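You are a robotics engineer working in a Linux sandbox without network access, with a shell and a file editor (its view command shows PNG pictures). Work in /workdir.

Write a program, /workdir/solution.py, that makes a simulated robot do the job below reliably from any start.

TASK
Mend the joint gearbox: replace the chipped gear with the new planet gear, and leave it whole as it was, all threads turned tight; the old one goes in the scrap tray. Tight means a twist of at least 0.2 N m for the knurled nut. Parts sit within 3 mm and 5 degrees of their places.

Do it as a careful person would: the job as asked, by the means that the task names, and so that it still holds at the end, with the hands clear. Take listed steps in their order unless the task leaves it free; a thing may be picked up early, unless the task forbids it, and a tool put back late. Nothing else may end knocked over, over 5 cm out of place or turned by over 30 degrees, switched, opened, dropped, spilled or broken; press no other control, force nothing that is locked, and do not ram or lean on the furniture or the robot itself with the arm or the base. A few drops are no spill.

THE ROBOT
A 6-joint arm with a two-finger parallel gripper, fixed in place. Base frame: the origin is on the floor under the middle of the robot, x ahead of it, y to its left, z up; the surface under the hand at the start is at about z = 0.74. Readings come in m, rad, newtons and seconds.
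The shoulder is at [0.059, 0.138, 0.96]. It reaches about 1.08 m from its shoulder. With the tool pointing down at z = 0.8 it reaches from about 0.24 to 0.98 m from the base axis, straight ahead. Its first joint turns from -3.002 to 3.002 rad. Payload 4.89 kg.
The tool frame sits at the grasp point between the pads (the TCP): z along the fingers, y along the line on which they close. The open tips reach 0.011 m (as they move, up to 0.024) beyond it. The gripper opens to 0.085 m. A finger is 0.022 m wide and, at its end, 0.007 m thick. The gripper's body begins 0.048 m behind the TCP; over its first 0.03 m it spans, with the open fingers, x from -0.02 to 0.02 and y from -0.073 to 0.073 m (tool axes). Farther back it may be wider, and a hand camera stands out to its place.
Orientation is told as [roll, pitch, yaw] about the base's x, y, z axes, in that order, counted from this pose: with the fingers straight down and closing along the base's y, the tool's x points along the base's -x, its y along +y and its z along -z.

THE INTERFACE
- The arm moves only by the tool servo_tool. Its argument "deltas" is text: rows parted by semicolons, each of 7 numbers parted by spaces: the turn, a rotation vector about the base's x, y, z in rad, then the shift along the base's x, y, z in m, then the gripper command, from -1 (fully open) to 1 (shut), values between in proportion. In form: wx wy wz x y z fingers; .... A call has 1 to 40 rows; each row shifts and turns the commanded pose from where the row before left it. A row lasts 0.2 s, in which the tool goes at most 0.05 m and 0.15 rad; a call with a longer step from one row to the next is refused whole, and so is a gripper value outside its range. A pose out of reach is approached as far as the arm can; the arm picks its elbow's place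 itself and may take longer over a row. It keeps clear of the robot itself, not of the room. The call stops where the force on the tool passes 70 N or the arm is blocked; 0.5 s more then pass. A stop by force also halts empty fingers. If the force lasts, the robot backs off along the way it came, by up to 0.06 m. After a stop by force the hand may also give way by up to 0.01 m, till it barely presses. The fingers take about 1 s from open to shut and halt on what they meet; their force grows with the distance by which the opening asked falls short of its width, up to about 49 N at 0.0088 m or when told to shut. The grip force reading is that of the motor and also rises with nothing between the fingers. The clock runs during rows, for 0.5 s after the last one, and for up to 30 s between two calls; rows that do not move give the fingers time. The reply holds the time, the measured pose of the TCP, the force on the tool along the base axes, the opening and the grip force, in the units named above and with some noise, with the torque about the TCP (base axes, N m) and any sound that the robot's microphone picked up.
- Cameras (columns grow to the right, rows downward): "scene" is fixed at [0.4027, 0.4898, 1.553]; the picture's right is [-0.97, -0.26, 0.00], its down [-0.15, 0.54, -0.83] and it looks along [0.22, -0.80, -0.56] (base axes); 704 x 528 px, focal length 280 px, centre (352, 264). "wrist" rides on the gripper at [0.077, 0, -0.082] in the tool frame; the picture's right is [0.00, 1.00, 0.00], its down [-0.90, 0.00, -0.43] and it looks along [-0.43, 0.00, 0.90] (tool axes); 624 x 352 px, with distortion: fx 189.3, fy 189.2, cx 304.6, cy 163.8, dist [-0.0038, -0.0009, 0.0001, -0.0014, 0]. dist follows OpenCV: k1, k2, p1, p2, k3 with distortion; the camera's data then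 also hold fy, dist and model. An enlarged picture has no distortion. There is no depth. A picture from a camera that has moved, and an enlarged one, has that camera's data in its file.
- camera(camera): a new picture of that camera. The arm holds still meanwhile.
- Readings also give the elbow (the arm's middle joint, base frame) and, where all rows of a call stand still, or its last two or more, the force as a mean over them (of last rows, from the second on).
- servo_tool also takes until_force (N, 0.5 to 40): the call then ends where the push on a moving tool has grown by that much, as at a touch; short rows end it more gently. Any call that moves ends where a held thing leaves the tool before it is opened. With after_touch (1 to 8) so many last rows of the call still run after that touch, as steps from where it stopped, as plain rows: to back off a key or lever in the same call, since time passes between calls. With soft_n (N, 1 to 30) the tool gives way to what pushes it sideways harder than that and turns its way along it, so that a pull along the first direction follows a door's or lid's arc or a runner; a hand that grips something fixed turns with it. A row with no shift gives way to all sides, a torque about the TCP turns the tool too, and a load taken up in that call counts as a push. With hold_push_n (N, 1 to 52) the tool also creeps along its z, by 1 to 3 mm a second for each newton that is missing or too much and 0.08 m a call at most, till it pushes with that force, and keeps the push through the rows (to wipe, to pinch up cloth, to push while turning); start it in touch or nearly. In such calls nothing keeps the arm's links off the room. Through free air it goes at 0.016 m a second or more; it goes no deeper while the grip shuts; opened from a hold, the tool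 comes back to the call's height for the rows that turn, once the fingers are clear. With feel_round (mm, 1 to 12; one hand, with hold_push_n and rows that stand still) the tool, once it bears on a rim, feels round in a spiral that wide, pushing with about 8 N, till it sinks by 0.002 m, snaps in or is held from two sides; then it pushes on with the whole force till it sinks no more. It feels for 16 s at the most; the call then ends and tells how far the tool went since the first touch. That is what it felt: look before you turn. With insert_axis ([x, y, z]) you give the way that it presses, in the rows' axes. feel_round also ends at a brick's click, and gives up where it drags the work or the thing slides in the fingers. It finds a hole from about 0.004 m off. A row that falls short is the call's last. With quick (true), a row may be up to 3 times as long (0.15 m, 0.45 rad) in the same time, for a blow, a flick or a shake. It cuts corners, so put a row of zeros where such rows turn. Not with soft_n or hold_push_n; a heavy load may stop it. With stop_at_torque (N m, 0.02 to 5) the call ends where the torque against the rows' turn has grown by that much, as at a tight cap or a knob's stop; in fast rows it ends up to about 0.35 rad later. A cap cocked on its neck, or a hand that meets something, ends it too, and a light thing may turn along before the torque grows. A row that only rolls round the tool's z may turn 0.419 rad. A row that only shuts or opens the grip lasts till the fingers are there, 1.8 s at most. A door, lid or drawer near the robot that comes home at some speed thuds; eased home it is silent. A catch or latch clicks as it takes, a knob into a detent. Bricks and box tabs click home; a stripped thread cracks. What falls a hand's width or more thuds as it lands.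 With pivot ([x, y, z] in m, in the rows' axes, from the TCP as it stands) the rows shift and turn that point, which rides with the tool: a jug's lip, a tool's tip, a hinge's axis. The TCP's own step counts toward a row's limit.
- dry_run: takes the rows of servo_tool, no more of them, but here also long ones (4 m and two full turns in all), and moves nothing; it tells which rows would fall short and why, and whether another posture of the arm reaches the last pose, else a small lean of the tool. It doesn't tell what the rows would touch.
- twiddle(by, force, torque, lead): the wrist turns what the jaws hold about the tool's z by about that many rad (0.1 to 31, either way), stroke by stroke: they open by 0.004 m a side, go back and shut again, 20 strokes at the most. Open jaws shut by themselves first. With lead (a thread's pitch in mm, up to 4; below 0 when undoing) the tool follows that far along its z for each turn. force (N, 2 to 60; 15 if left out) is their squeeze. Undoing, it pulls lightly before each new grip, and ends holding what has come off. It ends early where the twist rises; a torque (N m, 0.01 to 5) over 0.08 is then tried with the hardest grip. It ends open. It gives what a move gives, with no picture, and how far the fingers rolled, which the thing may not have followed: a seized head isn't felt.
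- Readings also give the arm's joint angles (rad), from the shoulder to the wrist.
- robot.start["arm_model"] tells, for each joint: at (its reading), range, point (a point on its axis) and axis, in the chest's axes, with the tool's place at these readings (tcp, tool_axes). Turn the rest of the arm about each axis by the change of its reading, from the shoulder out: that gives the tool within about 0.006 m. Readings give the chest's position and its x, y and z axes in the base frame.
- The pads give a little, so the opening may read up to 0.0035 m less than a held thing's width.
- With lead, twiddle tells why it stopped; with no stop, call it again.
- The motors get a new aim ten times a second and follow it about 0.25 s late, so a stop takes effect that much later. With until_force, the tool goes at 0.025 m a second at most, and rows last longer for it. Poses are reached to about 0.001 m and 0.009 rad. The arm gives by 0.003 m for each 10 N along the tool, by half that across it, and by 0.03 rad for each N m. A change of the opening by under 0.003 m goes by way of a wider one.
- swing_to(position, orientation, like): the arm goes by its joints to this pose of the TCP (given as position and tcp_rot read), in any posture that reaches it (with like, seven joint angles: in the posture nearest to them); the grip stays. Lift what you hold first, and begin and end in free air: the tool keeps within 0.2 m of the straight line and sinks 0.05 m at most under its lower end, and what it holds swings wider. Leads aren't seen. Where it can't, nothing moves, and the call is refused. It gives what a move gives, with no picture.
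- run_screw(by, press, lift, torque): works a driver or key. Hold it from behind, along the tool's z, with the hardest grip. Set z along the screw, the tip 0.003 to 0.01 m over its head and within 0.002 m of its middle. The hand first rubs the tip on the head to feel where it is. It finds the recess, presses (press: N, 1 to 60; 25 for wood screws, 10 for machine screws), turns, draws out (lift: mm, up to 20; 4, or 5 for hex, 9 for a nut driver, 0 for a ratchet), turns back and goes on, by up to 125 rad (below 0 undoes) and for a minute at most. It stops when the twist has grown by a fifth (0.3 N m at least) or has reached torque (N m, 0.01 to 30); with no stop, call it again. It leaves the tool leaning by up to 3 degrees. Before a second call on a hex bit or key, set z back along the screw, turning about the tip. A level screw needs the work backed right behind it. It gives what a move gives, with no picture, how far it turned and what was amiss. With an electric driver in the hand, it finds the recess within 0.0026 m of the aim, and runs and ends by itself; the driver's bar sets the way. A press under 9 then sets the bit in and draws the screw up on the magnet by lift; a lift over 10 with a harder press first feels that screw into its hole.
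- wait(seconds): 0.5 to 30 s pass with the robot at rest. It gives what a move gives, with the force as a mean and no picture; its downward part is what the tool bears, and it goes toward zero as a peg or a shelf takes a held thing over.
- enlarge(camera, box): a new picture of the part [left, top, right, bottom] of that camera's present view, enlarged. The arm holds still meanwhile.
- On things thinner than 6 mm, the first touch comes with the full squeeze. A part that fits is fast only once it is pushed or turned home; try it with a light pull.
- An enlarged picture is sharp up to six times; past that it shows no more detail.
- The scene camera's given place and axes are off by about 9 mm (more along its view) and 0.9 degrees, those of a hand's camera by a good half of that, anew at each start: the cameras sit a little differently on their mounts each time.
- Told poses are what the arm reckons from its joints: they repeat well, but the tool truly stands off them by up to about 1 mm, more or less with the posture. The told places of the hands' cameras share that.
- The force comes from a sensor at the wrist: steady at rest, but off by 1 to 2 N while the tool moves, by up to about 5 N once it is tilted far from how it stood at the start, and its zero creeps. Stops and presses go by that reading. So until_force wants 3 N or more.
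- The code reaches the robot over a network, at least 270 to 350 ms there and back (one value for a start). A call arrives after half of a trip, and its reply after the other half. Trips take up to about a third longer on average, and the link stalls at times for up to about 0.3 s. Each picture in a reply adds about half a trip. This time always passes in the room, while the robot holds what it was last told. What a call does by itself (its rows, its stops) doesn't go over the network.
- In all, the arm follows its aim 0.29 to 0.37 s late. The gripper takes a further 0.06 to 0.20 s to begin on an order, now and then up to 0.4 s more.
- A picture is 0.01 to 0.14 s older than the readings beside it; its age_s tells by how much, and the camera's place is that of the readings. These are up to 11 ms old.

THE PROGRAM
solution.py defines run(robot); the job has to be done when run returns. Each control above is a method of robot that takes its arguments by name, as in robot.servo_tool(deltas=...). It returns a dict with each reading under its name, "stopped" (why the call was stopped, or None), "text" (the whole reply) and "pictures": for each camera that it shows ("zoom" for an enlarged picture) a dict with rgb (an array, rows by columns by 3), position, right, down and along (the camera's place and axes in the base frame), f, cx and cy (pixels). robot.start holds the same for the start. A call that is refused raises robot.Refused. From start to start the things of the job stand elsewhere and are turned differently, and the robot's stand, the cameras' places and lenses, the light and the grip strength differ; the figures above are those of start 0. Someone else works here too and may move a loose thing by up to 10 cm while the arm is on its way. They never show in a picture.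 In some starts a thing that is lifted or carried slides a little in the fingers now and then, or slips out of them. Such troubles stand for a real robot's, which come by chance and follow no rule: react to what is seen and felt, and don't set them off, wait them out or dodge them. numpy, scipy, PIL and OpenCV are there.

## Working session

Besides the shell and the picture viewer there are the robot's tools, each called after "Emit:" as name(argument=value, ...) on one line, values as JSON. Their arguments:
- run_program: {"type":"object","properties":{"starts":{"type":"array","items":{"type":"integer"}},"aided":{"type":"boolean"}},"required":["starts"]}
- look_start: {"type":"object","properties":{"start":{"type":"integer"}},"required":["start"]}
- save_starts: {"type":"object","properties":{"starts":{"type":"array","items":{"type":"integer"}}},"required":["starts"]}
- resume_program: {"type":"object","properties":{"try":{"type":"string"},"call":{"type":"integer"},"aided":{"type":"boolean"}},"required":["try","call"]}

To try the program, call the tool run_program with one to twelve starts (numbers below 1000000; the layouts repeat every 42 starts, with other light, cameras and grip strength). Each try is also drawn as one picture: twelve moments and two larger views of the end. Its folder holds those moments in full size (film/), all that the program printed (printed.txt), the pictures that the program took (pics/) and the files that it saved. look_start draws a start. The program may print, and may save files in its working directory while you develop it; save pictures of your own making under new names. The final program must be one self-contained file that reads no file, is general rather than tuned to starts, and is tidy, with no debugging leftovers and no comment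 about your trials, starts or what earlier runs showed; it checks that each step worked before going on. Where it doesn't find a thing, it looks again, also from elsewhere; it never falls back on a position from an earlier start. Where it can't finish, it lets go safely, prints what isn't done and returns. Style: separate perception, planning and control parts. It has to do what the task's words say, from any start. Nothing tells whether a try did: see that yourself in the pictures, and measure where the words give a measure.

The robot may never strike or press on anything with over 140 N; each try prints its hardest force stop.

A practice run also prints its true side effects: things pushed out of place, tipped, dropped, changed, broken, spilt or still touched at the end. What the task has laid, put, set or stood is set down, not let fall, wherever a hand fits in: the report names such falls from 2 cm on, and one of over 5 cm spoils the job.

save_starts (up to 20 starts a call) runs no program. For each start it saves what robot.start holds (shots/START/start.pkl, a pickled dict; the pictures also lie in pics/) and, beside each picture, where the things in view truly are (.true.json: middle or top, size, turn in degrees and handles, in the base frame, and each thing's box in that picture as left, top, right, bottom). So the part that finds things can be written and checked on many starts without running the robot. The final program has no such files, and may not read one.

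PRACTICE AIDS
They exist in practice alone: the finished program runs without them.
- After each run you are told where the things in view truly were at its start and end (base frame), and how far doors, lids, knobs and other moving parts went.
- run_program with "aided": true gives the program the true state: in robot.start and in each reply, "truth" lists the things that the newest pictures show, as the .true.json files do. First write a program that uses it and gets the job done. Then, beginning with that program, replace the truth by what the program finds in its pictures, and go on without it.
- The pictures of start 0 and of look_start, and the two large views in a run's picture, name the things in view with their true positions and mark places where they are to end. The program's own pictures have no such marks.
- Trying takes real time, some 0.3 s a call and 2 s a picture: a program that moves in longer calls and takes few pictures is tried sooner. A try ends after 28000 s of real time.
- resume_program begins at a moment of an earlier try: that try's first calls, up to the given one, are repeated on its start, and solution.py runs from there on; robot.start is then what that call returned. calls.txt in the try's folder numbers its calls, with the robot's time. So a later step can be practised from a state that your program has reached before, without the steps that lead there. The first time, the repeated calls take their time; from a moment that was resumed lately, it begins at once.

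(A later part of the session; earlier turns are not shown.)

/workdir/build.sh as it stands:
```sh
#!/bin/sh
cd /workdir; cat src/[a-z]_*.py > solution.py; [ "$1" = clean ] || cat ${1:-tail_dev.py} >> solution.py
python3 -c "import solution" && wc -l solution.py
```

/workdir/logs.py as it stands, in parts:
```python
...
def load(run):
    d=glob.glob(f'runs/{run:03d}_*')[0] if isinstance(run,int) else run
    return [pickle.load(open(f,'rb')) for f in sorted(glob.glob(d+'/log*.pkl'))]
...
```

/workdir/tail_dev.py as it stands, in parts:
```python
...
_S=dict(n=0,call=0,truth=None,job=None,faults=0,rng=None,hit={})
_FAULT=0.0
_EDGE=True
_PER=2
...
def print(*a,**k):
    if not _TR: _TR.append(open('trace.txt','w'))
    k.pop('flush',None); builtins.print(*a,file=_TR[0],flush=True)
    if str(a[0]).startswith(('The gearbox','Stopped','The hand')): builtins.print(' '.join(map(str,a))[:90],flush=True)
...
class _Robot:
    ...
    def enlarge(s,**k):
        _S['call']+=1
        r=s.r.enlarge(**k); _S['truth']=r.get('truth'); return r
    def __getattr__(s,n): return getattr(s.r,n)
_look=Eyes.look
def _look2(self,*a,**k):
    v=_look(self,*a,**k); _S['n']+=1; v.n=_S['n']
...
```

Emit:
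run_program(starts=[20,21,22,23,24,25,26,27,28,29])

```text
start 20: the program ran to its end; ended at 901 s after 403 calls; force stops 0; side effects: none; picture: runs/019_start20/film.png
truly, at the start (base frame, m): sun gear middle [0.69, 0.227, 0.809], turned -90.0 degrees; planet gear middle [0.59, 0.142, 0.751], turned -41.0 degrees; planet gear middle [0.708, 0.196, 0.809], turned -75.0 degrees; planet gear middle [0.708, 0.259, 0.809], turned -75.0 degrees; ring gear middle [0.69, 0.228, 0.831], turned -90.0 degrees; bearing cover middle [0.707, 0.227, 0.843], turned -90.0 degrees; knurled nut middle [0.769, 0.227, 0.848], turned -90.0 degrees; knurled nut middle [0.65, 0.296, 0.848], turned -90.0 degrees; knurled nut middle [0.65, 0.159, 0.848], turned -90.0 degrees; chipped gear middle [0.654, 0.226, 0.809], turned -75.0 degrees; scrap top [0.763, 0.062, 0.744], turned 152.0 degrees
truly, at the end (base frame, m): sun gear middle [0.69, 0.227, 0.809], turned -90.0 degrees; planet gear middle [0.654, 0.227, 0.809], turned -45.0 degrees; planet gear middle [0.708, 0.196, 0.809], turned -75.0 degrees; planet gear middle [0.708, 0.259, 0.809], turned -75.0 degrees; ring gear middle [0.69, 0.228, 0.831], turned -90.0 degrees; bearing cover middle [0.707, 0.228, 0.843], turned -90.0 degrees; knurled nut middle [0.769, 0.227, 0.848], turned -176.0 degrees; knurled nut middle [0.651, 0.296, 0.848], turned -174.0 degrees; knurled nut middle [0.65, 0.159, 0.848], turned -177.0 degrees; chipped gear middle [0.763, 0.061, 0.755], turned -74.0 degrees; scrap top [0.763, 0.062, 0.744], turned 152.0 degrees; scrap tray middle [0.763, 0.062, 0.755], turned 152.0 degrees
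The gearbox is mended.

start 21: the program ran to its end; ended at 931 s after 391 calls; force stops 0; side effects: none; picture: runs/019_start21/film.png
truly, at the start (base frame, m): sun gear middle [0.64, 0.227, 0.809], turned -90.0 degrees; planet gear middle [0.554, 0.071, 0.751], turned 69.0 degrees; planet gear middle [0.658, 0.259, 0.809], turned -75.0 degrees; ring gear middle [0.64, 0.228, 0.831], turned -90.0 degrees; bearing cover middle [0.657, 0.227, 0.843], turned -90.0 degrees; knurled nut middle [0.719, 0.227, 0.848], turned -90.0 degrees; knurled nut middle [0.6, 0.296, 0.848], turned -90.0 degrees; knurled nut middle [0.6, 0.159, 0.848], turned -90.0 degrees; chipped gear middle [0.604, 0.226, 0.809], turned -75.0 degrees; scrap top [0.635, -0.078, 0.744], turned -90.0 degrees
truly, at the end (base frame, m): sun gear middle [0.64, 0.227, 0.809], turned -90.0 degrees; planet gear middle [0.604, 0.227, 0.809], turned 75.0 degrees; planet gear middle [0.658, 0.196, 0.809], turned -75.0 degrees; planet gear middle [0.658, 0.259, 0.809], turned -75.0 degrees; ring gear middle [0.64, 0.228, 0.831], turned -90.0 degrees; bearing cover middle [0.658, 0.227, 0.843], turned -90.0 degrees; knurled nut middle [0.719, 0.227, 0.848], turned 180.0 degrees; knurled nut middle [0.601, 0.296, 0.848], turned 173.0 degrees; knurled nut middle [0.6, 0.159, 0.848], turned -176.0 degrees; chipped gear middle [0.634, -0.078, 0.755], turned -74.0 degrees; scrap top [0.635, -0.078, 0.744], turned -90.0 degrees
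The gearbox is mended.

start 22: the program ran to its end; ended at 892 s after 393 calls; force stops 0; side effects: none; picture: runs/019_start22/film.png
truly, at the start (base frame, m): sun gear middle [0.64, 0.227, 0.809], turned -90.0 degrees; planet gear middle [0.658, 0.259, 0.809], turned -75.0 degrees; ring gear middle [0.64, 0.228, 0.831], turned -90.0 degrees; bearing cover middle [0.657, 0.227, 0.843], turned -90.0 degrees; knurled nut middle [0.719, 0.227, 0.848], turned -90.0 degrees; knurled nut middle [0.6, 0.296, 0.848], turned -90.0 degrees; knurled nut middle [0.6, 0.159, 0.848], turned -90.0 degrees; chipped gear middle [0.604, 0.226, 0.809], turned -75.0 degrees; scrap top [0.635, -0.078, 0.744], turned -90.0 degrees
truly, at the end (base frame, m): sun gear middle [0.64, 0.227, 0.809], turned -90.0 degrees; planet gear middle [0.604, 0.228, 0.809], turned -135.0 degrees; planet gear middle [0.658, 0.196, 0.809], turned -75.0 degrees; planet gear middle [0.658, 0.259, 0.809], turned -75.0 degrees; ring gear middle [0.64, 0.228, 0.831], turned -90.0 degrees; bearing cover middle [0.657, 0.227, 0.843], turned -90.0 degrees; knurled nut middle [0.719, 0.227, 0.848], turned -177.0 degrees; knurled nut middle [0.6, 0.296, 0.848], turned 172.0 degrees; knurled nut middle [0.6, 0.159, 0.848], turned -176.0 degrees; chipped gear middle [0.635, -0.078, 0.755], turned -74.0 degrees; scrap top [0.635, -0.078, 0.744], turned -90.0 degrees
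The gearbox is mended.

start 23: the program ran to its end; ended at 898 s after 393 calls; force stops 0; side effects: none; picture: runs/019_start23/film.png
truly, at the start (base frame, m): planet gear middle [0.839, 0.039, 0.751], turned -30.0 degrees; planet gear middle [0.808, 0.259, 0.809], turned -75.0 degrees; ring gear middle [0.79, 0.227, 0.831], turned -90.0 degrees; bearing cover middle [0.807, 0.227, 0.843], turned -90.0 degrees; knurled nut middle [0.869, 0.227, 0.848], turned -90.0 degrees; knurled nut middle [0.75, 0.296, 0.848], turned -90.0 degrees; knurled nut middle [0.75, 0.159, 0.848], turned -90.0 degrees; chipped gear middle [0.754, 0.226, 0.809], turned -75.0 degrees; scrap top [0.785, -0.078, 0.744], turned -90.0 degrees; scrap tray middle [0.785, -0.078, 0.755], turned -90.0 degrees
truly, at the end (base frame, m): sun gear middle [0.79, 0.227, 0.809], turned -90.0 degrees; planet gear middle [0.754, 0.227, 0.809], turned -14.0 degrees; planet gear middle [0.808, 0.196, 0.809], turned -75.0 degrees; planet gear middle [0.808, 0.259, 0.809], turned -75.0 degrees; ring gear middle [0.79, 0.227, 0.831], turned -90.0 degrees; bearing cover middle [0.808, 0.228, 0.843], turned -90.0 degrees; knurled nut middle [0.869, 0.227, 0.848], turned -177.0 degrees; knurled nut middle [0.75, 0.296, 0.848], turned 179.0 degrees; knurled nut middle [0.75, 0.159, 0.848], turned 169.0 degrees; chipped gear middle [0.785, -0.079, 0.755], turned -74.0 degrees; scrap top [0.785, -0.078, 0.744], turned -90.0 degrees; leaflet middle [1.048, 0.241, 0.873], turned -98.0 degrees
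The gearbox is mended.

start 24: the program ran to its end; ended at 886 s after 391 calls; force stops 0; side effects: none; picture: runs/019_start24/film.png
truly, at the start (base frame, m): sun gear middle [0.79, 0.227, 0.809], turned -90.0 degrees; planet gear middle [0.791, 0.394, 0.751], turned -159.0 degrees; planet gear middle [0.808, 0.196, 0.809], turned -75.0 degrees; planet gear middle [0.808, 0.259, 0.809], turned -75.0 degrees; ring gear middle [0.79, 0.228, 0.831], turned -90.0 degrees; bearing cover middle [0.807, 0.227, 0.843], turned -90.0 degrees; knurled nut middle [0.869, 0.227, 0.848], turned -90.0 degrees; knurled nut middle [0.75, 0.296, 0.848], turned -90.0 degrees; knurled nut middle [0.75, 0.159, 0.848], turned -90.0 degrees; chipped gear middle [0.754, 0.226, 0.809], turned -75.0 degrees; scrap top [0.695, -0.007, 0.744], turned 58.0 degrees; scrap tray middle [0.695, -0.007, 0.755], turned 58.0 degrees
truly, at the end (base frame, m): sun gear middle [0.79, 0.227, 0.809], turned -90.0 degrees; planet gear middle [0.754, 0.228, 0.809], turned -165.0 degrees; planet gear middle [0.808, 0.196, 0.809], turned -75.0 degrees; planet gear middle [0.808, 0.259, 0.809], turned -75.0 degrees; ring gear middle [0.79, 0.228, 0.831], turned -90.0 degrees; bearing cover middle [0.808, 0.227, 0.843], turned -90.0 degrees; knurled nut middle [0.869, 0.227, 0.848], turned -171.0 degrees; knurled nut middle [0.75, 0.296, 0.848], turned 176.0 degrees; knurled nut middle [0.75, 0.159, 0.848], turned -176.0 degrees; chipped gear middle [0.695, -0.008, 0.755], turned -74.0 degrees; scrap top [0.695, -0.007, 0.744], turned 58.0 degrees; scrap tray middle [0.695, -0.007, 0.755], turned 58.0 degrees
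The gearbox is mended.

start 25: the program ran to its end; ended at 889 s after 389 calls; force stops 0; side effects: none; picture: runs/019_start25/film.png
truly, at the start (base frame, m): planet gear middle [0.575, -0.015, 0.751], turned -168.0 degrees; planet gear middle [0.708, 0.109, 0.809], turned -75.0 degrees; ring gear middle [0.69, 0.077, 0.831], turned -90.0 degrees; bearing cover middle [0.707, 0.077, 0.843], turned -90.0 degrees; knurled nut middle [0.769, 0.077, 0.848], turned -90.0 degrees; knurled nut middle [0.65, 0.146, 0.848], turned -90.0 degrees; knurled nut middle [0.65, 0.009, 0.848], turned -90.0 degrees; chipped gear middle [0.654, 0.076, 0.809], turned -75.0 degrees; scrap top [0.679, -0.17, 0.744], turned -92.0 degrees
truly, at the end (base frame, m): sun gear middle [0.69, 0.077, 0.809], turned -90.0 degrees; planet gear middle [0.654, 0.078, 0.809], turned -165.0 degrees; planet gear middle [0.708, 0.046, 0.809], turned -75.0 degrees; planet gear middle [0.708, 0.109, 0.809], turned -75.0 degrees; ring gear middle [0.69, 0.078, 0.831], turned -90.0 degrees; bearing cover middle [0.708, 0.078, 0.843], turned -90.0 degrees; knurled nut middle [0.769, 0.078, 0.848], turned -162.0 degrees; knurled nut middle [0.65, 0.146, 0.848], turned -171.0 degrees; knurled nut middle [0.651, 0.009, 0.848], turned -156.0 degrees; chipped gear middle [0.68, -0.171, 0.755], turned -75.0 degrees; scrap top [0.679, -0.17, 0.744], turned -92.0 degrees; leaflet middle [0.914, -0.001, 0.873], turned -89.0 degrees; scrap tray middle [0.679, -0.17, 0.755], turned -92.0 degrees
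The gearbox is mended.

start 26: the program ran to its end; ended at 896 s after 387 calls; force stops 0; side effects: none; picture: runs/019_start26/film.png
truly, at the start (base frame, m): sun gear middle [0.69, 0.227, 0.809], turned -90.0 degrees; planet gear middle [0.815, 0.143, 0.751], turned -6.0 degrees; planet gear middle [0.708, 0.196, 0.809], turned -75.0 degrees; planet gear middle [0.708, 0.259, 0.809], turned -75.0 degrees; ring gear middle [0.69, 0.228, 0.831], turned -90.0 degrees; bearing cover middle [0.707, 0.227, 0.843], turned -90.0 degrees; knurled nut middle [0.769, 0.227, 0.848], turned -90.0 degrees; knurled nut middle [0.65, 0.296, 0.848], turned -90.0 degrees; knurled nut middle [0.65, 0.159, 0.848], turned -90.0 degrees; chipped gear middle [0.654, 0.226, 0.809], turned -75.0 degrees; scrap top [0.685, -0.078, 0.744], turned -90.0 degrees; scrap tray middle [0.685, -0.078, 0.755], turned -90.0 degrees
truly, at the end (base frame, m): sun gear middle [0.69, 0.227, 0.809], turned -90.0 degrees; planet gear middle [0.654, 0.228, 0.809], turned -15.0 degrees; planet gear middle [0.708, 0.196, 0.809], turned -75.0 degrees; planet gear middle [0.708, 0.259, 0.809], turned -75.0 degrees; ring gear middle [0.69, 0.227, 0.831], turned -90.0 degrees; bearing cover middle [0.708, 0.228, 0.843], turned -90.0 degrees; knurled nut middle [0.769, 0.227, 0.848], turned -180.0 degrees; knurled nut middle [0.651, 0.296, 0.848], turned 174.0 degrees; knurled nut middle [0.65, 0.159, 0.848], turned -171.0 degrees; chipped gear middle [0.685, -0.078, 0.755], turned -74.0 degrees; scrap top [0.685, -0.078, 0.744], turned -90.0 degrees
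The gearbox is mended.

start 27: the program ran to its end; ended at 912 s after 397 calls; force stops 0; side effects: none; picture: runs/019_start27/film.png
truly, at the start (base frame, m): sun gear middle [0.69, 0.227, 0.809], turned -90.0 degrees; planet gear middle [0.744, 0.072, 0.751], turned -148.0 degrees; planet gear middle [0.708, 0.196, 0.809], turned -75.0 degrees; planet gear middle [0.708, 0.259, 0.809], turned -75.0 degrees; ring gear middle [0.69, 0.227, 0.831], turned -90.0 degrees; bearing cover middle [0.707, 0.227, 0.843], turned -90.0 degrees; knurled nut middle [0.769, 0.227, 0.848], turned -90.0 degrees; knurled nut middle [0.65, 0.296, 0.848], turned -90.0 degrees; knurled nut middle [0.65, 0.159, 0.848], turned -90.0 degrees; chipped gear middle [0.654, 0.226, 0.809], turned -75.0 degrees; scrap top [0.685, -0.078, 0.744], turned -90.0 degrees
truly, at the end (base frame, m): sun gear middle [0.69, 0.227, 0.809], turned -90.0 degrees; planet gear middle [0.654, 0.227, 0.809], turned -135.0 degrees; planet gear middle [0.708, 0.196, 0.809], turned -75.0 degrees; planet gear middle [0.708, 0.259, 0.809], turned -75.0 degrees; ring gear middle [0.69, 0.228, 0.831], turned -90.0 degrees; bearing cover middle [0.708, 0.228, 0.843], turned -90.0 degrees; knurled nut middle [0.769, 0.227, 0.848], turned -177.0 degrees; knurled nut middle [0.65, 0.296, 0.848], turned 178.0 degrees; knurled nut middle [0.65, 0.159, 0.848], turned -173.0 degrees; chipped gear middle [0.685, -0.078, 0.755], turned -75.0 degrees; scrap top [0.685, -0.078, 0.744], turned -90.0 degrees
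The gearbox is mended.

start 28: the program ran to its end; ended at 883 s after 381 calls; force stops 0; side effects: none; picture: runs/019_start28/film.png
truly, at the start (base frame, m): sun gear middle [0.64, 0.277, 0.809], turned -90.0 degrees; planet gear middle [0.531, 0.338, 0.751], turned 53.0 degrees; planet gear middle [0.658, 0.246, 0.809], turned -75.0 degrees; planet gear middle [0.658, 0.309, 0.809], turned -75.0 degrees; ring gear middle [0.64, 0.277, 0.831], turned -90.0 degrees; bearing cover middle [0.657, 0.277, 0.843], turned -90.0 degrees; knurled nut middle [0.719, 0.277, 0.848], turned -90.0 degrees; knurled nut middle [0.6, 0.346, 0.848], turned -90.0 degrees; knurled nut middle [0.6, 0.209, 0.848], turned -90.0 degrees; chipped gear middle [0.604, 0.276, 0.809], turned -75.0 degrees; scrap top [0.628, 0.131, 0.744], turned -68.0 degrees; scrap tray middle [0.628, 0.131, 0.755], turned -68.0 degrees; leaflet middle [0.86, 0.331, 0.873], turned -93.0 degrees
truly, at the end (base frame, m): sun gear middle [0.64, 0.277, 0.809], turned -90.0 degrees; planet gear middle [0.604, 0.278, 0.809], turned 75.0 degrees; planet gear middle [0.658, 0.246, 0.809], turned -75.0 degrees; planet gear middle [0.658, 0.309, 0.809], turned -75.0 degrees; ring gear middle [0.64, 0.277, 0.831], turned -90.0 degrees; bearing cover middle [0.656, 0.277, 0.843], turned -90.0 degrees; knurled nut middle [0.719, 0.277, 0.848], turned 177.0 degrees; knurled nut middle [0.601, 0.346, 0.848], turned 167.0 degrees; knurled nut middle [0.6, 0.209, 0.848], turned 178.0 degrees; chipped gear middle [0.627, 0.13, 0.755], turned -74.0 degrees; scrap top [0.628, 0.131, 0.744], turned -68.0 degrees; scrap tray middle [0.628, 0.131, 0.755], turned -68.0 degrees; leaflet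 middle [0.869, 0.328, 0.873], turned -90.0 degrees
The gearbox is mended.

start 29: the program ran to its end; ended at 872 s after 378 calls; force stops 0; side effects: none; picture: runs/019_start29/film.png
truly, at the start (base frame, m): sun gear middle [0.74, 0.177, 0.809], turned -90.0 degrees; planet gear middle [0.561, -0.008, 0.751], turned -164.0 degrees; planet gear middle [0.758, 0.146, 0.809], turned -75.0 degrees; planet gear middle [0.758, 0.209, 0.809], turned -75.0 degrees; ring gear middle [0.74, 0.177, 0.831], turned -90.0 degrees; bearing cover middle [0.757, 0.177, 0.843], turned -90.0 degrees; knurled nut middle [0.819, 0.177, 0.848], turned -90.0 degrees; knurled nut middle [0.7, 0.246, 0.848], turned -90.0 degrees; knurled nut middle [0.7, 0.109, 0.848], turned -90.0 degrees; chipped gear middle [0.704, 0.176, 0.809], turned -75.0 degrees; scrap top [0.795, 0.022, 0.744], turned 149.0 degrees
truly, at the end (base frame, m): sun gear middle [0.74, 0.177, 0.809], turned -90.0 degrees; planet gear middle [0.704, 0.178, 0.809], turned -164.0 degrees; planet gear middle [0.758, 0.146, 0.809], turned -75.0 degrees; planet gear middle [0.758, 0.209, 0.809], turned -75.0 degrees; ring gear middle [0.74, 0.178, 0.831], turned -90.0 degrees; bearing cover middle [0.757, 0.178, 0.843], turned -90.0 degrees; knurled nut middle [0.819, 0.178, 0.848], turned -174.0 degrees; knurled nut middle [0.7, 0.246, 0.848], turned 179.0 degrees; knurled nut middle [0.7, 0.109, 0.848], turned -165.0 degrees; chipped gear middle [0.795, 0.022, 0.755], turned -73.0 degrees; scrap top [0.795, 0.022, 0.744], turned 149.0 degrees; scrap tray middle [0.795, 0.022, 0.755], turned 149.0 degrees
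The gearbox is mended.
```

View /workdir/runs/019_start28/film.png

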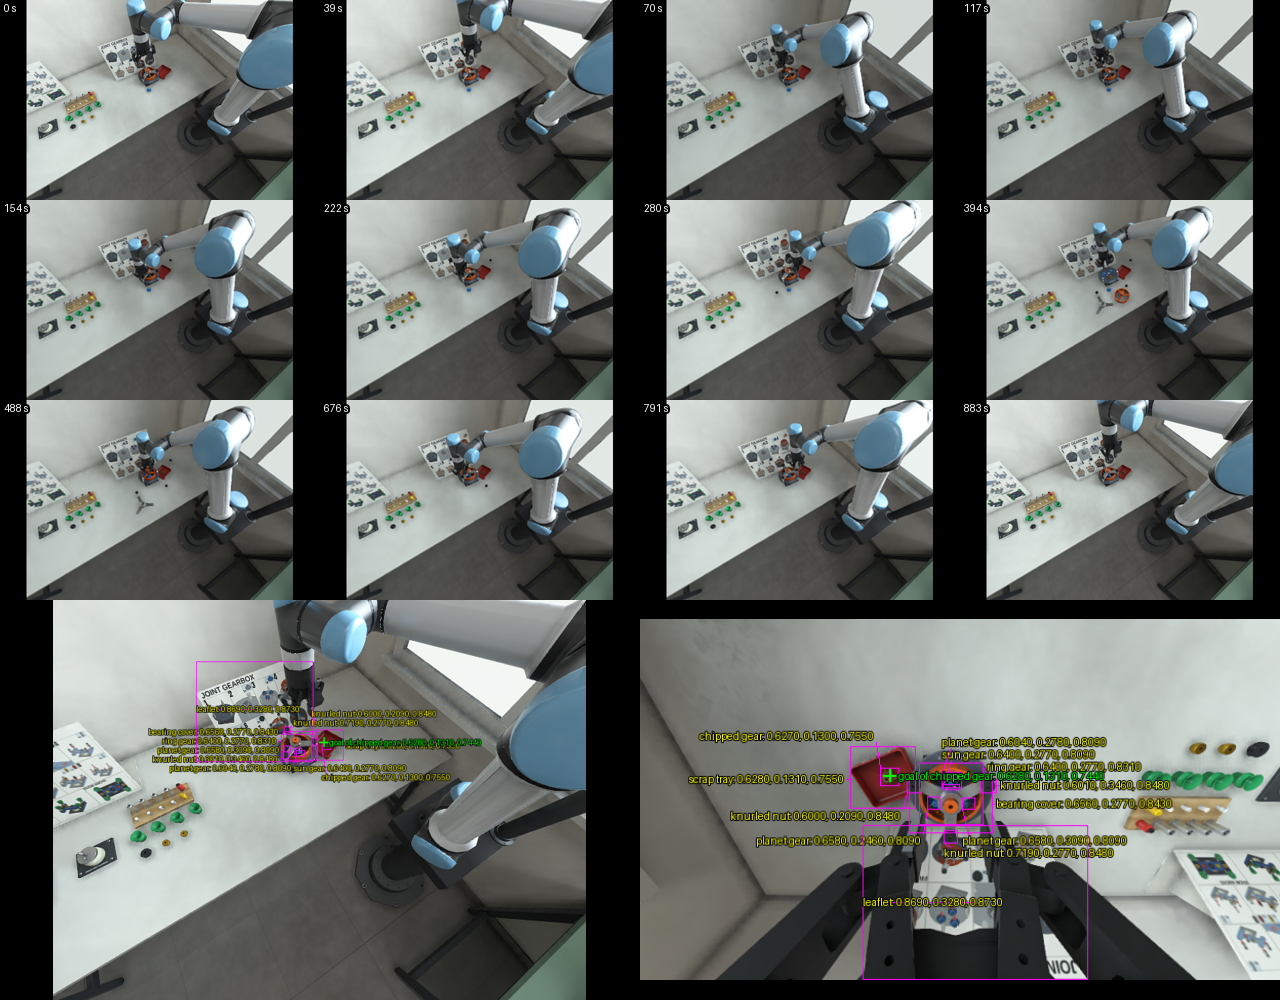

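```bash
cd /workdir && cp solution.py final_v1.py && head -c 1500 runs/019_start28/calls.txt; echo; python3 - <<'E'
import glob,json,re
# leaflet offsets from the gearbox in the saved starts
for f in sorted(glob.glob('shots/*/pics/*scene.true.json'),key=lambda f:int(f.split('/')[1])):
    t=json.load(open(f)); t=t if isinstance(t,list) else t.get('things',t)
    r=[x for x in t if x['name']=='ring gear']; l=[x for x in t if x['name']=='leaflet']
    if r and l: print(f.split('/')[1],[round(a-b,3) for a,b in zip(l[0]['centre'],r[0]['centre'])][:2],l[0]['size'],l[0]['yaw'],l[0].get('tilt'))
E
sed -i 's/^_EDGE=True/_EDGE=False/' tail_dev.py; python3 - <<'E'
s=open('/workdir/tail_dev.py').read()
s=s.replace("""        r=s.r.enlarge(**k); _S['truth']=r.get('truth'); return r""","""        r=s.r.enlarge(**k); _S['truth']=r.get('truth')
        for x in _S['truth'] or []:
            if x['name']=='leaflet': print('   LEAFLET',x['centre'],x['yaw'],x.get('size'),x.get('tilt'))
        return r""")
open('/workdir/tail_dev.py','w').write(s)
E
./build.sh
```

```text
1 1.3 s servo_tool
2 1.6 s enlarge
3 2.3 s enlarge
4 4.2 s servo_tool
5 4.5 s enlarge
6 6.3 s servo_tool
7 6.6 s enlarge
8 10.4 s servo_tool
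9 10.7 s enlarge
10 13.2 s servo_tool
11 13.6 s enlarge
12 16.9 s servo_tool
13 17.3 s enlarge
14 22.0 s servo_tool
15 22.3 s enlarge
16 24.9 s servo_tool
17 25.2 s enlarge
18 29.0 s servo_tool
19 29.3 s enlarge
20 30.7 s enlarge
21 33.2 s servo_tool
22 33.5 s enlarge
23 34.1 s enlarge
24 34.7 s enlarge
25 36.5 s servo_tool
26 36.9 s enlarge
27 39.1 s servo_tool
28 41.5 s servo_tool
29 41.9 s enlarge
30 43.4 s servo_tool
31 46.2 s servo_tool
32 49.0 s servo_tool
33 52.6 s servo_tool
34 56.4 s servo_tool
35 60.8 s servo_tool
36 65.2 s servo_tool
37 69.8 s servo_tool
38 73.9 s servo_tool
39 78.5 s servo_tool
40 83.1 s servo_tool
41 87.7 s servo_tool
42 92.2 s servo_tool
43 96.5 s servo_tool
44 100.9 s servo_tool
45 105.3 s servo_tool
46 109.8 s servo_tool
47 111.2 s servo_tool
48 112.8 s servo_tool
49 114.6 s servo_tool
50 117.3 s servo_tool
51 121.1 s servo_tool
52 122.3 s servo_tool
53 124.8 s servo_tool
54 126.9 s servo_tool
55 128.9 s servo_tool
56 130.5 s servo_tool
57 133.9 s servo_tool
58 134.3 s enlarge
59 136.5 s servo_tool
60 138.8 s servo_tool
61 139.1 s enlarge
62 140.6 s servo_tool
63 143.4 s servo_tool
64 146.2 s servo_tool
65 149.6 s servo_tool
66 153.5 s servo_tool
67 157.9 s servo_tool
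68 162.3 s servo_tool
69 166.9 s servo_tool
70 171.3 s servo_tool
71 175.8 s servo_tool
72 180.3 s servo_tool
73 184.9 s servo_tool
74 189.
1695 solution.py
```

Emit:
run_program(starts=[28], aided=true)

```text
start 28: the program ran to its end; ended at 907 s after 383 calls; force stops 0; side effects: none; picture: runs/020_start28/film.png
truly, at the start (base frame, m): sun gear middle [0.64, 0.277, 0.809], turned -90.0 degrees; planet gear middle [0.531, 0.338, 0.751], turned 53.0 degrees; planet gear middle [0.658, 0.246, 0.809], turned -75.0 degrees; planet gear middle [0.658, 0.309, 0.809], turned -75.0 degrees; ring gear middle [0.64, 0.277, 0.831], turned -90.0 degrees; bearing cover middle [0.657, 0.277, 0.843], turned -90.0 degrees; knurled nut middle [0.719, 0.277, 0.848], turned -90.0 degrees; knurled nut middle [0.6, 0.346, 0.848], turned -90.0 degrees; knurled nut middle [0.6, 0.209, 0.848], turned -90.0 degrees; chipped gear middle [0.604, 0.276, 0.809], turned -75.0 degrees; scrap top [0.628, 0.131, 0.744], turned -68.0 degrees; scrap tray middle [0.628, 0.131, 0.755], turned -68.0 degrees; leaflet middle [0.86, 0.331, 0.873], turned -93.0 degrees
truly, at the end (base frame, m): sun gear middle [0.64, 0.277, 0.809], turned -90.0 degrees; planet gear middle [0.604, 0.277, 0.809], turned 75.0 degrees; planet gear middle [0.658, 0.246, 0.809], turned -75.0 degrees; planet gear middle [0.658, 0.309, 0.809], turned -75.0 degrees; ring gear middle [0.64, 0.278, 0.831], turned -90.0 degrees; bearing cover middle [0.657, 0.278, 0.843], turned -90.0 degrees; knurled nut middle [0.719, 0.277, 0.848], turned 177.0 degrees; knurled nut middle [0.6, 0.346, 0.848], turned 163.0 degrees; knurled nut middle [0.6, 0.209, 0.848], turned 179.0 degrees; chipped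 gear middle [0.628, 0.13, 0.755], turned -74.0 degrees; scrap top [0.628, 0.131, 0.744], turned -68.0 degrees; scrap tray middle [0.628, 0.131, 0.755], turned -68.0 degrees; leaflet middle [0.869, 0.328, 0.873], turned -90.0 degrees
The gearbox is mended.
```

```bash
cd /workdir && grep -n LEAFLET runs/020_start28/trace.txt | cut -c1-120 | head -20; grep -v -E "stroke<" runs/020_start28/trace.txt | sed -n 14,62p | cut -c1-150
```

```text
2:   LEAFLET [0.86, 0.331, 0.873] -93.0 [0.42, 0.193, 0.265] 0
3:   LEAFLET [0.86, 0.331, 0.873] -93.0 [0.42, 0.193, 0.265] 0
6:   LEAFLET [0.86, 0.331, 0.873] -93.0 [0.42, 0.193, 0.265] 0
8:   LEAFLET [0.86, 0.331, 0.873] -93.0 [0.42, 0.193, 0.265] 0
10:   LEAFLET [0.86, 0.331, 0.873] -93.0 [0.42, 0.193, 0.265] 0
12:   LEAFLET [0.86, 0.331, 0.873] -93.0 [0.42, 0.193, 0.265] 0
14:   LEAFLET [0.86, 0.331, 0.873] -93.0 [0.42, 0.193, 0.265] 0
16:   LEAFLET [0.86, 0.331, 0.873] -93.0 [0.42, 0.193, 0.265] 0
18:   LEAFLET [0.86, 0.331, 0.873] -93.0 [0.42, 0.193, 0.265] 0
20:   LEAFLET [0.86, 0.331, 0.873] -93.0 [0.42, 0.193, 0.265] 0
54:   LEAFLET [0.86, 0.331, 0.873] -93.0 [0.42, 0.193, 0.265] 0
57:   LEAFLET [0.86, 0.331, 0.873] -93.0 [0.42, 0.193, 0.265] 0
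59:   LEAFLET [0.86, 0.331, 0.873] -93.0 [0.42, 0.193, 0.265] 0
62:   LEAFLET [0.86, 0.331, 0.873] -93.0 [0.42, 0.193, 0.265] 0
65:   LEAFLET [0.86, 0.331, 0.873] -93.0 [0.42, 0.193, 0.265] 0
70:   LEAFLET [0.86, 0.331, 0.873] -93.0 [0.42, 0.193, 0.265] 0
100:   LEAFLET [0.869, 0.328, 0.873] -90.0 [0.42, 0.193, 0.265] 0
105:   LEAFLET [0.869, 0.328, 0.873] -90.0 [0.42, 0.193, 0.265] 0
136:   LEAFLET [0.869, 0.328, 0.873] -90.0 [0.42, 0.193, 0.265] 0
141:   LEAFLET [0.869, 0.328, 0.873] -90.0 [0.42, 0.193, 0.265] 0
   LEAFLET [0.86, 0.331, 0.873] -93.0 [0.42, 0.193, 0.265] 0
#14 t22 calibrate_on<take_stock<<module> [640.5 275.  903.2] [   0.1    0.  -114.6] F [ 0.3 -0.2  0.1] Tz 0.0 o85.2/0 
   LEAFLET [0.86, 0.331, 0.873] -93.0 [0.42, 0.193, 0.265] 0
#16 t25 calibrate_on<take_stock<<module> [645.9 248.7 917.7] [ -0.1  17.2 -80.3] F [0.  0.5 0.6] Tz 0.0 o85.2/0 
   LEAFLET [0.86, 0.331, 0.873] -93.0 [0.42, 0.193, 0.265] 0
#18 t29 calibrate_on<take_stock<<module> [641.7 276.2 903.8] [-0.2 -0.1 -0.1] F [ 0.2 -0.3  0.3] Tz 0.0 o85.2/0 
   LEAFLET [0.86, 0.331, 0.873] -93.0 [0.42, 0.193, 0.265] 0
   L3 fit_standing ring hub [642.3 277.1 795.9] y0.0 t[0. 0.] S0.97 d [  5.9   1.1 -15.1]  
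   L3 fit_standing ring hub [642.5 277.1 795.5] y0.0 t[0. 0.] S0.98 d [ 2.7  1.  -7.2]  
   L3 fit_standing ring hub [642.6 277.1 795.2] y0.0 t[0. 0.] S0.97 d [-0.6  1.   0.9]  
   L3 fit_standing ring hub [642.7 277.1 794.9] y0.0 t[0. 0.] S0.97 d [-3.4  1.   8. ]  
   L4 fit_standing ring hub [641.9 277.5 797. ] y0.0 t[0. 0.] S0.61 d [  2.1   1.5 -14.9]  
   L4 fit_standing ring hub [642.6 277.6 794.7] y0.0 t[0. 0.] S0.95 d [ 1.6  1.6 -8.2]  
   L4 fit_standing ring hub [642.6 277.6 794.5] y0.0 t[0. 0.] S0.96 d [0.4 1.6 0.5]  
   L4 fit_standing ring hub [642.6 277.6 794.4] y0.0 t[0. 0.] S0.95 d [-0.6  1.5  8.3]  
   L5 fit_standing ring hub [640.  278.5 795.1] y0.0 t[0. 0.] S0.96 d [ -1.3   4.4 -16.7]  
   L5 fit_standing ring hub [640.  278.6 794.7] y0.0 t[0. 0.] S0.94 d [-1.5  3.2 -8.3]  
   L5 fit_standing ring hub [640.  278.6 794.4] y0.0 t[0. 0.] S0.94 d [-1.8  2.   0.3]  
   L5 fit_standing ring hub [640.  278.6 794.1] y0.0 t[0. 0.] S0.95 d [-2.   0.9  8. ]  
   L6 fit_standing ring hub [640.6 273.3 803.2] y0.0 t[0. 0.] S0.34 d [-4.2  4.1 -6.6]  
   L6 fit_standing ring hub [638.7 279.2 794.9] y0.0 t[0. 0.] S1.00 d [-4.1  5.6 -7.4]  
   L6 fit_standing ring hub [638.7 279.3 794.7] y0.0 t[0. 0.] S0.99 d [-2.1  1.3  0. ]  
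   L6 fit_standing ring hub [638.6 279.4 794.5] y0.0 t[0. 0.] S0.98 d [-0.4 -2.6  6.6]  
   L7 fit_standing ring hub [642.6 278.1 794.4] y0.0 t[0. 0.] S1.00 d [  2.    8.4 -16. ]  
   L7 fit_standing ring hub [642.7 278.3 794.2] y0.0 t[0. 0.] S1.00 d [ 1.4  4.4 -8.3]  
   L7 fit_standing ring hub [642.7 278.4 793.9] y0.0 t[0. 0.] S0.99 d [ 0.7  0.5 -0.5]  
   L7 fit_standing ring hub [642.7 278.5 793.7] y0.0 t[0. 0.] S0.98 d [ 0.2 -3.   6.4]  
   L8 fit_standing ring hub [639.3 275.5 794.8] y0.0 t[0. 0.] S0.97 d [ -5.4  -7.3 -15. ]  
   L8 fit_standing ring hub [639.3 275.4 794.6] y0.0 t[0. 0.] S0.96 d [-3.4 -3.1 -7.6]  
   L8 fit_standing ring hub [639.3 275.3 794.5] y0.0 t[0. 0.] S0.96 d [-1.5  1.2 -0.1]  
   L8 fit_standing ring hub [639.2 275.2 794.3] y0.0 t[0. 0.] S0.95 d [0.2 5.  6.5]  
   L9 fit_standing ring hub [640.3 275.8 795.2] y0.0 t[0. 0.] S0.87 d [ -1.   -2.1 -16.6]  
   L9 fit_standing ring hub [640.3 275.8 794.7] y0.0 t[0. 0.] S0.93 d [-1.3 -0.9 -8.3]  
   L9 fit_standing ring hub [640.3 275.8 794.3] y0.0 t[0. 0.] S0.95 d [-1.5  0.3  0.3]  
   L9 fit_standing ring hub [640.3 275.8 793.9] y0.0 t[0. 0.] S0.95 d [-1.7  1.3  7.8]  
   L10 fit_standing ring hub [631.5 276.  809.8] y0.0 t[0. 0.] S0.23 d [-2.7 -0.1 -0. ]  
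   L10 fit_standing ring hub [642.3 277.6 794.8] y0.0 t[0. 0.] S1.00 d [ 3.3  1.6 -7.5]  
   L10 fit_standing ring hub [642.4 277.6 794.6] y0.0 t[0. 0.] S0.99 d [-1.4  1.6 -0. ]  
   L10 fit_standing ring hub [642.5 277.6 794.4] y0.0 t[0. 0.] S0.99 d [-5.6  1.6  6.5]  
CAL (array([-1.6,  0.2, -4.6,  6.4,  8.8,  1.4]), array([640. , 277.3, 797.8]))
   LEAFLET [0.86, 0.331, 0.873] -93.0 [0.42, 0.193, 0.265] 0
   L11 fit_standing bearing cover [639.8 277.6 832. ] y0.0 t[0. 0.] S0.78 d [-0.1  0.2  0.3] TRUE [657. 277.] z0.832 y-90.0 t0 
#21 t33 travel<overviews<take_stock [ 529.7  276.9 1089.7] [-0.3 -0.3 -0.2] F [-0.1  0.   0. ] Tz -0.03 o85.2/0 
   LEAFLET [0.86, 0.331, 0.873] -93.0 [0.42, 0.193, 0.265] 0
   L12 places planet gear [[530.0, 337.0, 740.0]]
   LEAFLET [0.86, 0.331, 0.873] -93.0 [0.42, 0.193, 0.265] 0
   L13 fit_standing planet gear [531.  337.4 739.7] y-7.0 t[0. 0.] S0.93 d [ 0.9  0.5 -0.1] TRUE [531. 338.] z0.74 y53.0 t0 
   L12 places scrap tray [[633.0, 130.0, 740.0]]
   LEAFLET [0.86, 0.331, 0.873] -93.0 [0.42, 0.193, 0.265] 0
```

```bash
cd /workdir && sed -n 55,110p runs/020_start28/trace.txt | cut -c1-260
```

```text
   L11 fit_standing bearing cover [639.8 277.6 832. ] y0.0 t[0. 0.] S0.78 d [-0.1  0.2  0.3] TRUE [657. 277.] z0.832 y-90.0 t0 
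#21 t33 travel<overviews<take_stock [ 529.7  276.9 1089.7] [-0.3 -0.3 -0.2] F [-0.1  0.   0. ] Tz -0.03 o85.2/0 
   LEAFLET [0.86, 0.331, 0.873] -93.0 [0.42, 0.193, 0.265] 0
   L12 places planet gear [[530.0, 337.0, 740.0]]
   LEAFLET [0.86, 0.331, 0.873] -93.0 [0.42, 0.193, 0.265] 0
   L13 fit_standing planet gear [531.  337.4 739.7] y-7.0 t[0. 0.] S0.93 d [ 0.9  0.5 -0.1] TRUE [531. 338.] z0.74 y53.0 t0 
   L12 places scrap tray [[633.0, 130.0, 740.0]]
   LEAFLET [0.86, 0.331, 0.873] -93.0 [0.42, 0.193, 0.265] 0
   L14 fit_standing scrap tray [627.  131.2 739.9] y-67.5 t[0. 0.] S0.80 d [-5.6  1.4  0.2] TRUE [628. 131.] z0.74 y-68.0 t0 
#25 t36 travel<overviews<take_off [ 529.9  277.1 1089.1] [ 0.   0.3 -0.2] F [-0.1 -0.3 -0.2] Tz -0.01 o85.2/0 
   LEAFLET [0.86, 0.331, 0.873] -93.0 [0.42, 0.193, 0.265] 0
   L15 places planet gear [[530.0, 336.0, 740.0]]
   L15 places scrap tray [[632.0, 130.0, 740.0]]
#27 t38 open_to<examine<locate [ 530.   277.1 1089.2] [ 0.   0.3 -0.2] F [ 0.3 -0.5 -0.1] Tz -0.01 o37.9/0 
#28 t41 travel<examine<locate [719.  276.9 901. ] [0.  0.2 0.3] F [-0.4  0.4  0.1] Tz 0.01 o37.9/0 
   LEAFLET [0.86, 0.331, 0.873] -93.0 [0.42, 0.193, 0.265] 0
   L16 fit_standing knurled nut [718.5 277.4 840. ] y0.2 t[0. 0.] S0.90 d [-0.5  0.   0.2] TRUE [719. 277.] z0.84 y-90.0 t0 
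#30 t43 travel<reach_round<pick_up [718.8 277.1 891.8] [0.  0.1 0.3] F [-0.1 -0.1  0.6] Tz 0.03 o37.9/0 
#31 t46 feel<reach_round<pick_up [718.8 277.1 866.4] [0.  0.1 0.3] F [-0.1 -0.2  0.4] Tz 0.03 o37.9/0 
#32 t48 wind_back<unscrew<pick_up [718.9 277.1 866.4] [  -0.1    0.  -151.6] F [-0.1 -0.3  0.2] Tz 0.01 o34.8/0 
#33 t52 stroke<unscrew<pick_up [718.6 277.7 866.5] [  -0.1    0.  -128.9] F [ 0.  -0.2  0.3] Tz -0.02 o25.9/48 
#34 t56 stroke<unscrew<pick_up [718.6 277.8 867.6] [  0.   -0.1 175.3] F [0.3 0.5 2.6] Tz -0.02 o25.9/48 
#35 t60 wind_back<unscrew<pick_up [718.6 277.6 867.5] [   0.     0.1 -151.3] F [ 0.2 -0.3  0. ] Tz 0.0 o34.3/0 
#36 t65 stroke<unscrew<pick_up [718.7 277.8 868.3] [  0.    0.  175.2] F [-0.3 -0.9  2.8] Tz -0.04 o25.9/26 
#37 t70 wind_back<unscrew<pick_up [719.1 277.3 868.1] [  -0.1    0.1 -151.4] F [-0.2 -0.5 -0.2] Tz -0.02 o34.8/0 
#38 t74 stroke<unscrew<pick_up [718.7 277.8 869. ] [ -0.2   0.  175.2] F [-0.2 -0.3  2.5] Tz -0.04 o25.7/26 
#39 t78 wind_back<unscrew<pick_up [718.8 277.7 869. ] [   0.    -0.1 -151.4] F [ 0.1 -0.3 -0.2] Tz 0.02 o34.8/0 
#40 t83 stroke<unscrew<pick_up [718.6 277.7 870.1] [ -0.1   0.  175.4] F [-0.5 -0.4  2.6] Tz -0.05 o25.7/25 
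#41 t87 wind_back<unscrew<pick_up [718.6 277.5 869.9] [   0.     0.  -151.2] F [ 0.2 -0.4 -0.2] Tz 0.01 o34.3/0 
#42 t92 stroke<unscrew<pick_up [718.6 277.8 870.7] [  0.    0.  175.6] F [-0.7  0.2  2.5] Tz -0.02 o25.2/22 
#43 t96 wind_back<unscrew<pick_up [718.6 277.5 870.7] [  -0.1    0.  -151.5] F [-0.1 -0.4  0. ] Tz -0.01 o34.3/0 
#44 t101 stroke<unscrew<pick_up [718.4 277.9 871.6] [  0.   -0.1 175.2] F [-1.  -0.3  2.3] Tz -0.02 o25.2/23 
#45 t105 wind_back<unscrew<pick_up [718.6 277.5 871.5] [   0.     0.  -151.2] F [-0.3  0.  -0.2] Tz 0.0 o34.3/0 
#46 t110 stroke<unscrew<pick_up [719.1 277.4 872.2] [ -0.1   0.  175.2] F [0.1 0.1 3.3] Tz -0.01 o25.2/22 
#47 t111 take_hold<take_hold<unscrew [719.  277.3 872.2] [ -0.2   0.  175.7] F [-0.4  0.3  3.2] Tz -0.01 o25.2/46 
#48 t112 feel<unscrew<pick_up [718.5 277.5 879.5] [ -0.1  -0.1 175.4] F [ 0.  -0.6 -0.9] Tz -0.02 o25.2/46 
#49 t114 rise<unscrew<pick_up [718.8 277.5 891.6] [ -0.1   0.  175.4] F [-0.4 -0.2 -0.7] Tz -0.01 o25.2/46 
#50 t117 unscrew<pick_up<persist [718.8 277.4 891.6] [ 0.1 -0.1  0.4] F [-0.3 -0.4 -0.2] Tz -0.01 o25.2/46 
#51 t120 travel<set_down<park [723.7 -18.8 795.5] [-0.2  0.1 -0.2] F [-0.3  0.3  0.1] Tz 0.01 o25.2/46 
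#52 t122 travel<set_down<park [723.8 -18.5 781.2] [-0.2  0.1 -0.2] F [-0.4 -0.2  0.1] Tz 0.03 o25.2/46 
#53 t124 feel<set_down<park [723.9 -18.5 766.4] [-0.2  0.1 -0.2] F [ 0.2 -0.2  0.9] Tz 0.02 o25.2/46 stopped in row 8: the force on the tool changed by as much as was asked; the commanded pose now lies on the ro
#54 t126 open_to<let_go<set_down [723.8 -18.6 766.3] [-0.2  0.1 -0.2] F [ 0.  -0.3  0.1] Tz 0.02 o37.9/0 
#55 t128 open_to<overviews<take_off [723.9 -18.4 766.5] [ 0.  -0.1 -0.2] F [ 0.  -0.1 -0.2] Tz 0.0 o85.2/0 
#56 t129 travel<overviews<take_off [724.  -18.2 878.1] [ 0.  -0.1 -0.2] F [-0.1  0.  -0.4] Tz 0.01 o85.2/0 
#57 t132 travel<overviews<take_off [ 530.1  278.  1089.5] [-0.1 -0.2 -0.2] F [ 0.3 -0.5 -0.9] Tz 0.0 o85.2/0 
   LEAFLET [0.869, 0.328, 0.873] -90.0 [0.42, 0.193, 0.265] 0
   L17 places planet gear [[530.0, 337.0, 740.0]]
   L17 places scrap tray [[633.0, 131.0, 740.0]]
#59 t135 open_to<examine<locate [ 530.4  277.7 1089.3] [ 0.  -0.1  0.2] F [ 0.3 -0.2 -0.3] Tz -0.01 o37.7/0 
#60 t137 travel<examine<locate [600.1 345.3 901.6] [-0.1  0.   0.2] F [-0.4  0.3  0.2] Tz 0.03 o37.7/0 
   LEAFLET [0.869, 0.328, 0.873] -90.0 [0.42, 0.193, 0.265] 0
   L18 fit_standing knurled nut [600.1 345.9 839.8] y0.1 t[0. 0.] S0.90 d [-0.3  0.1  0.1] TRUE [600. 346.] z0.84 y-90.0 t0 
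#62 t139 travel<reach_round<pick_up [600.1 345.6 891.9] [ 0.  -0.1  0.2] F [0.1 0.1 0.1] Tz 0.03 o37.7/0 
#63 t142 feel<reach_round<pick_up [600.7 345.9 866.6] [ 0.  -0.1  0.2] F [-0.2 -0.1  0.1] Tz 0.01 o37.7/0 
#64 t144 wind_back<unscrew<pick_up [600.6 345.9 866.6] [   0.     0.2 -142.9] F [ 0.  -0.2  0.1] Tz 0.01 o34.8/0 
#65 t148 stroke<unscrew<pick_up [600.5 346.1 866.8] [   0.     0.2 -119.9] F [-0.4 -0.2  0.3] Tz -0.01 o25.7/48 
```

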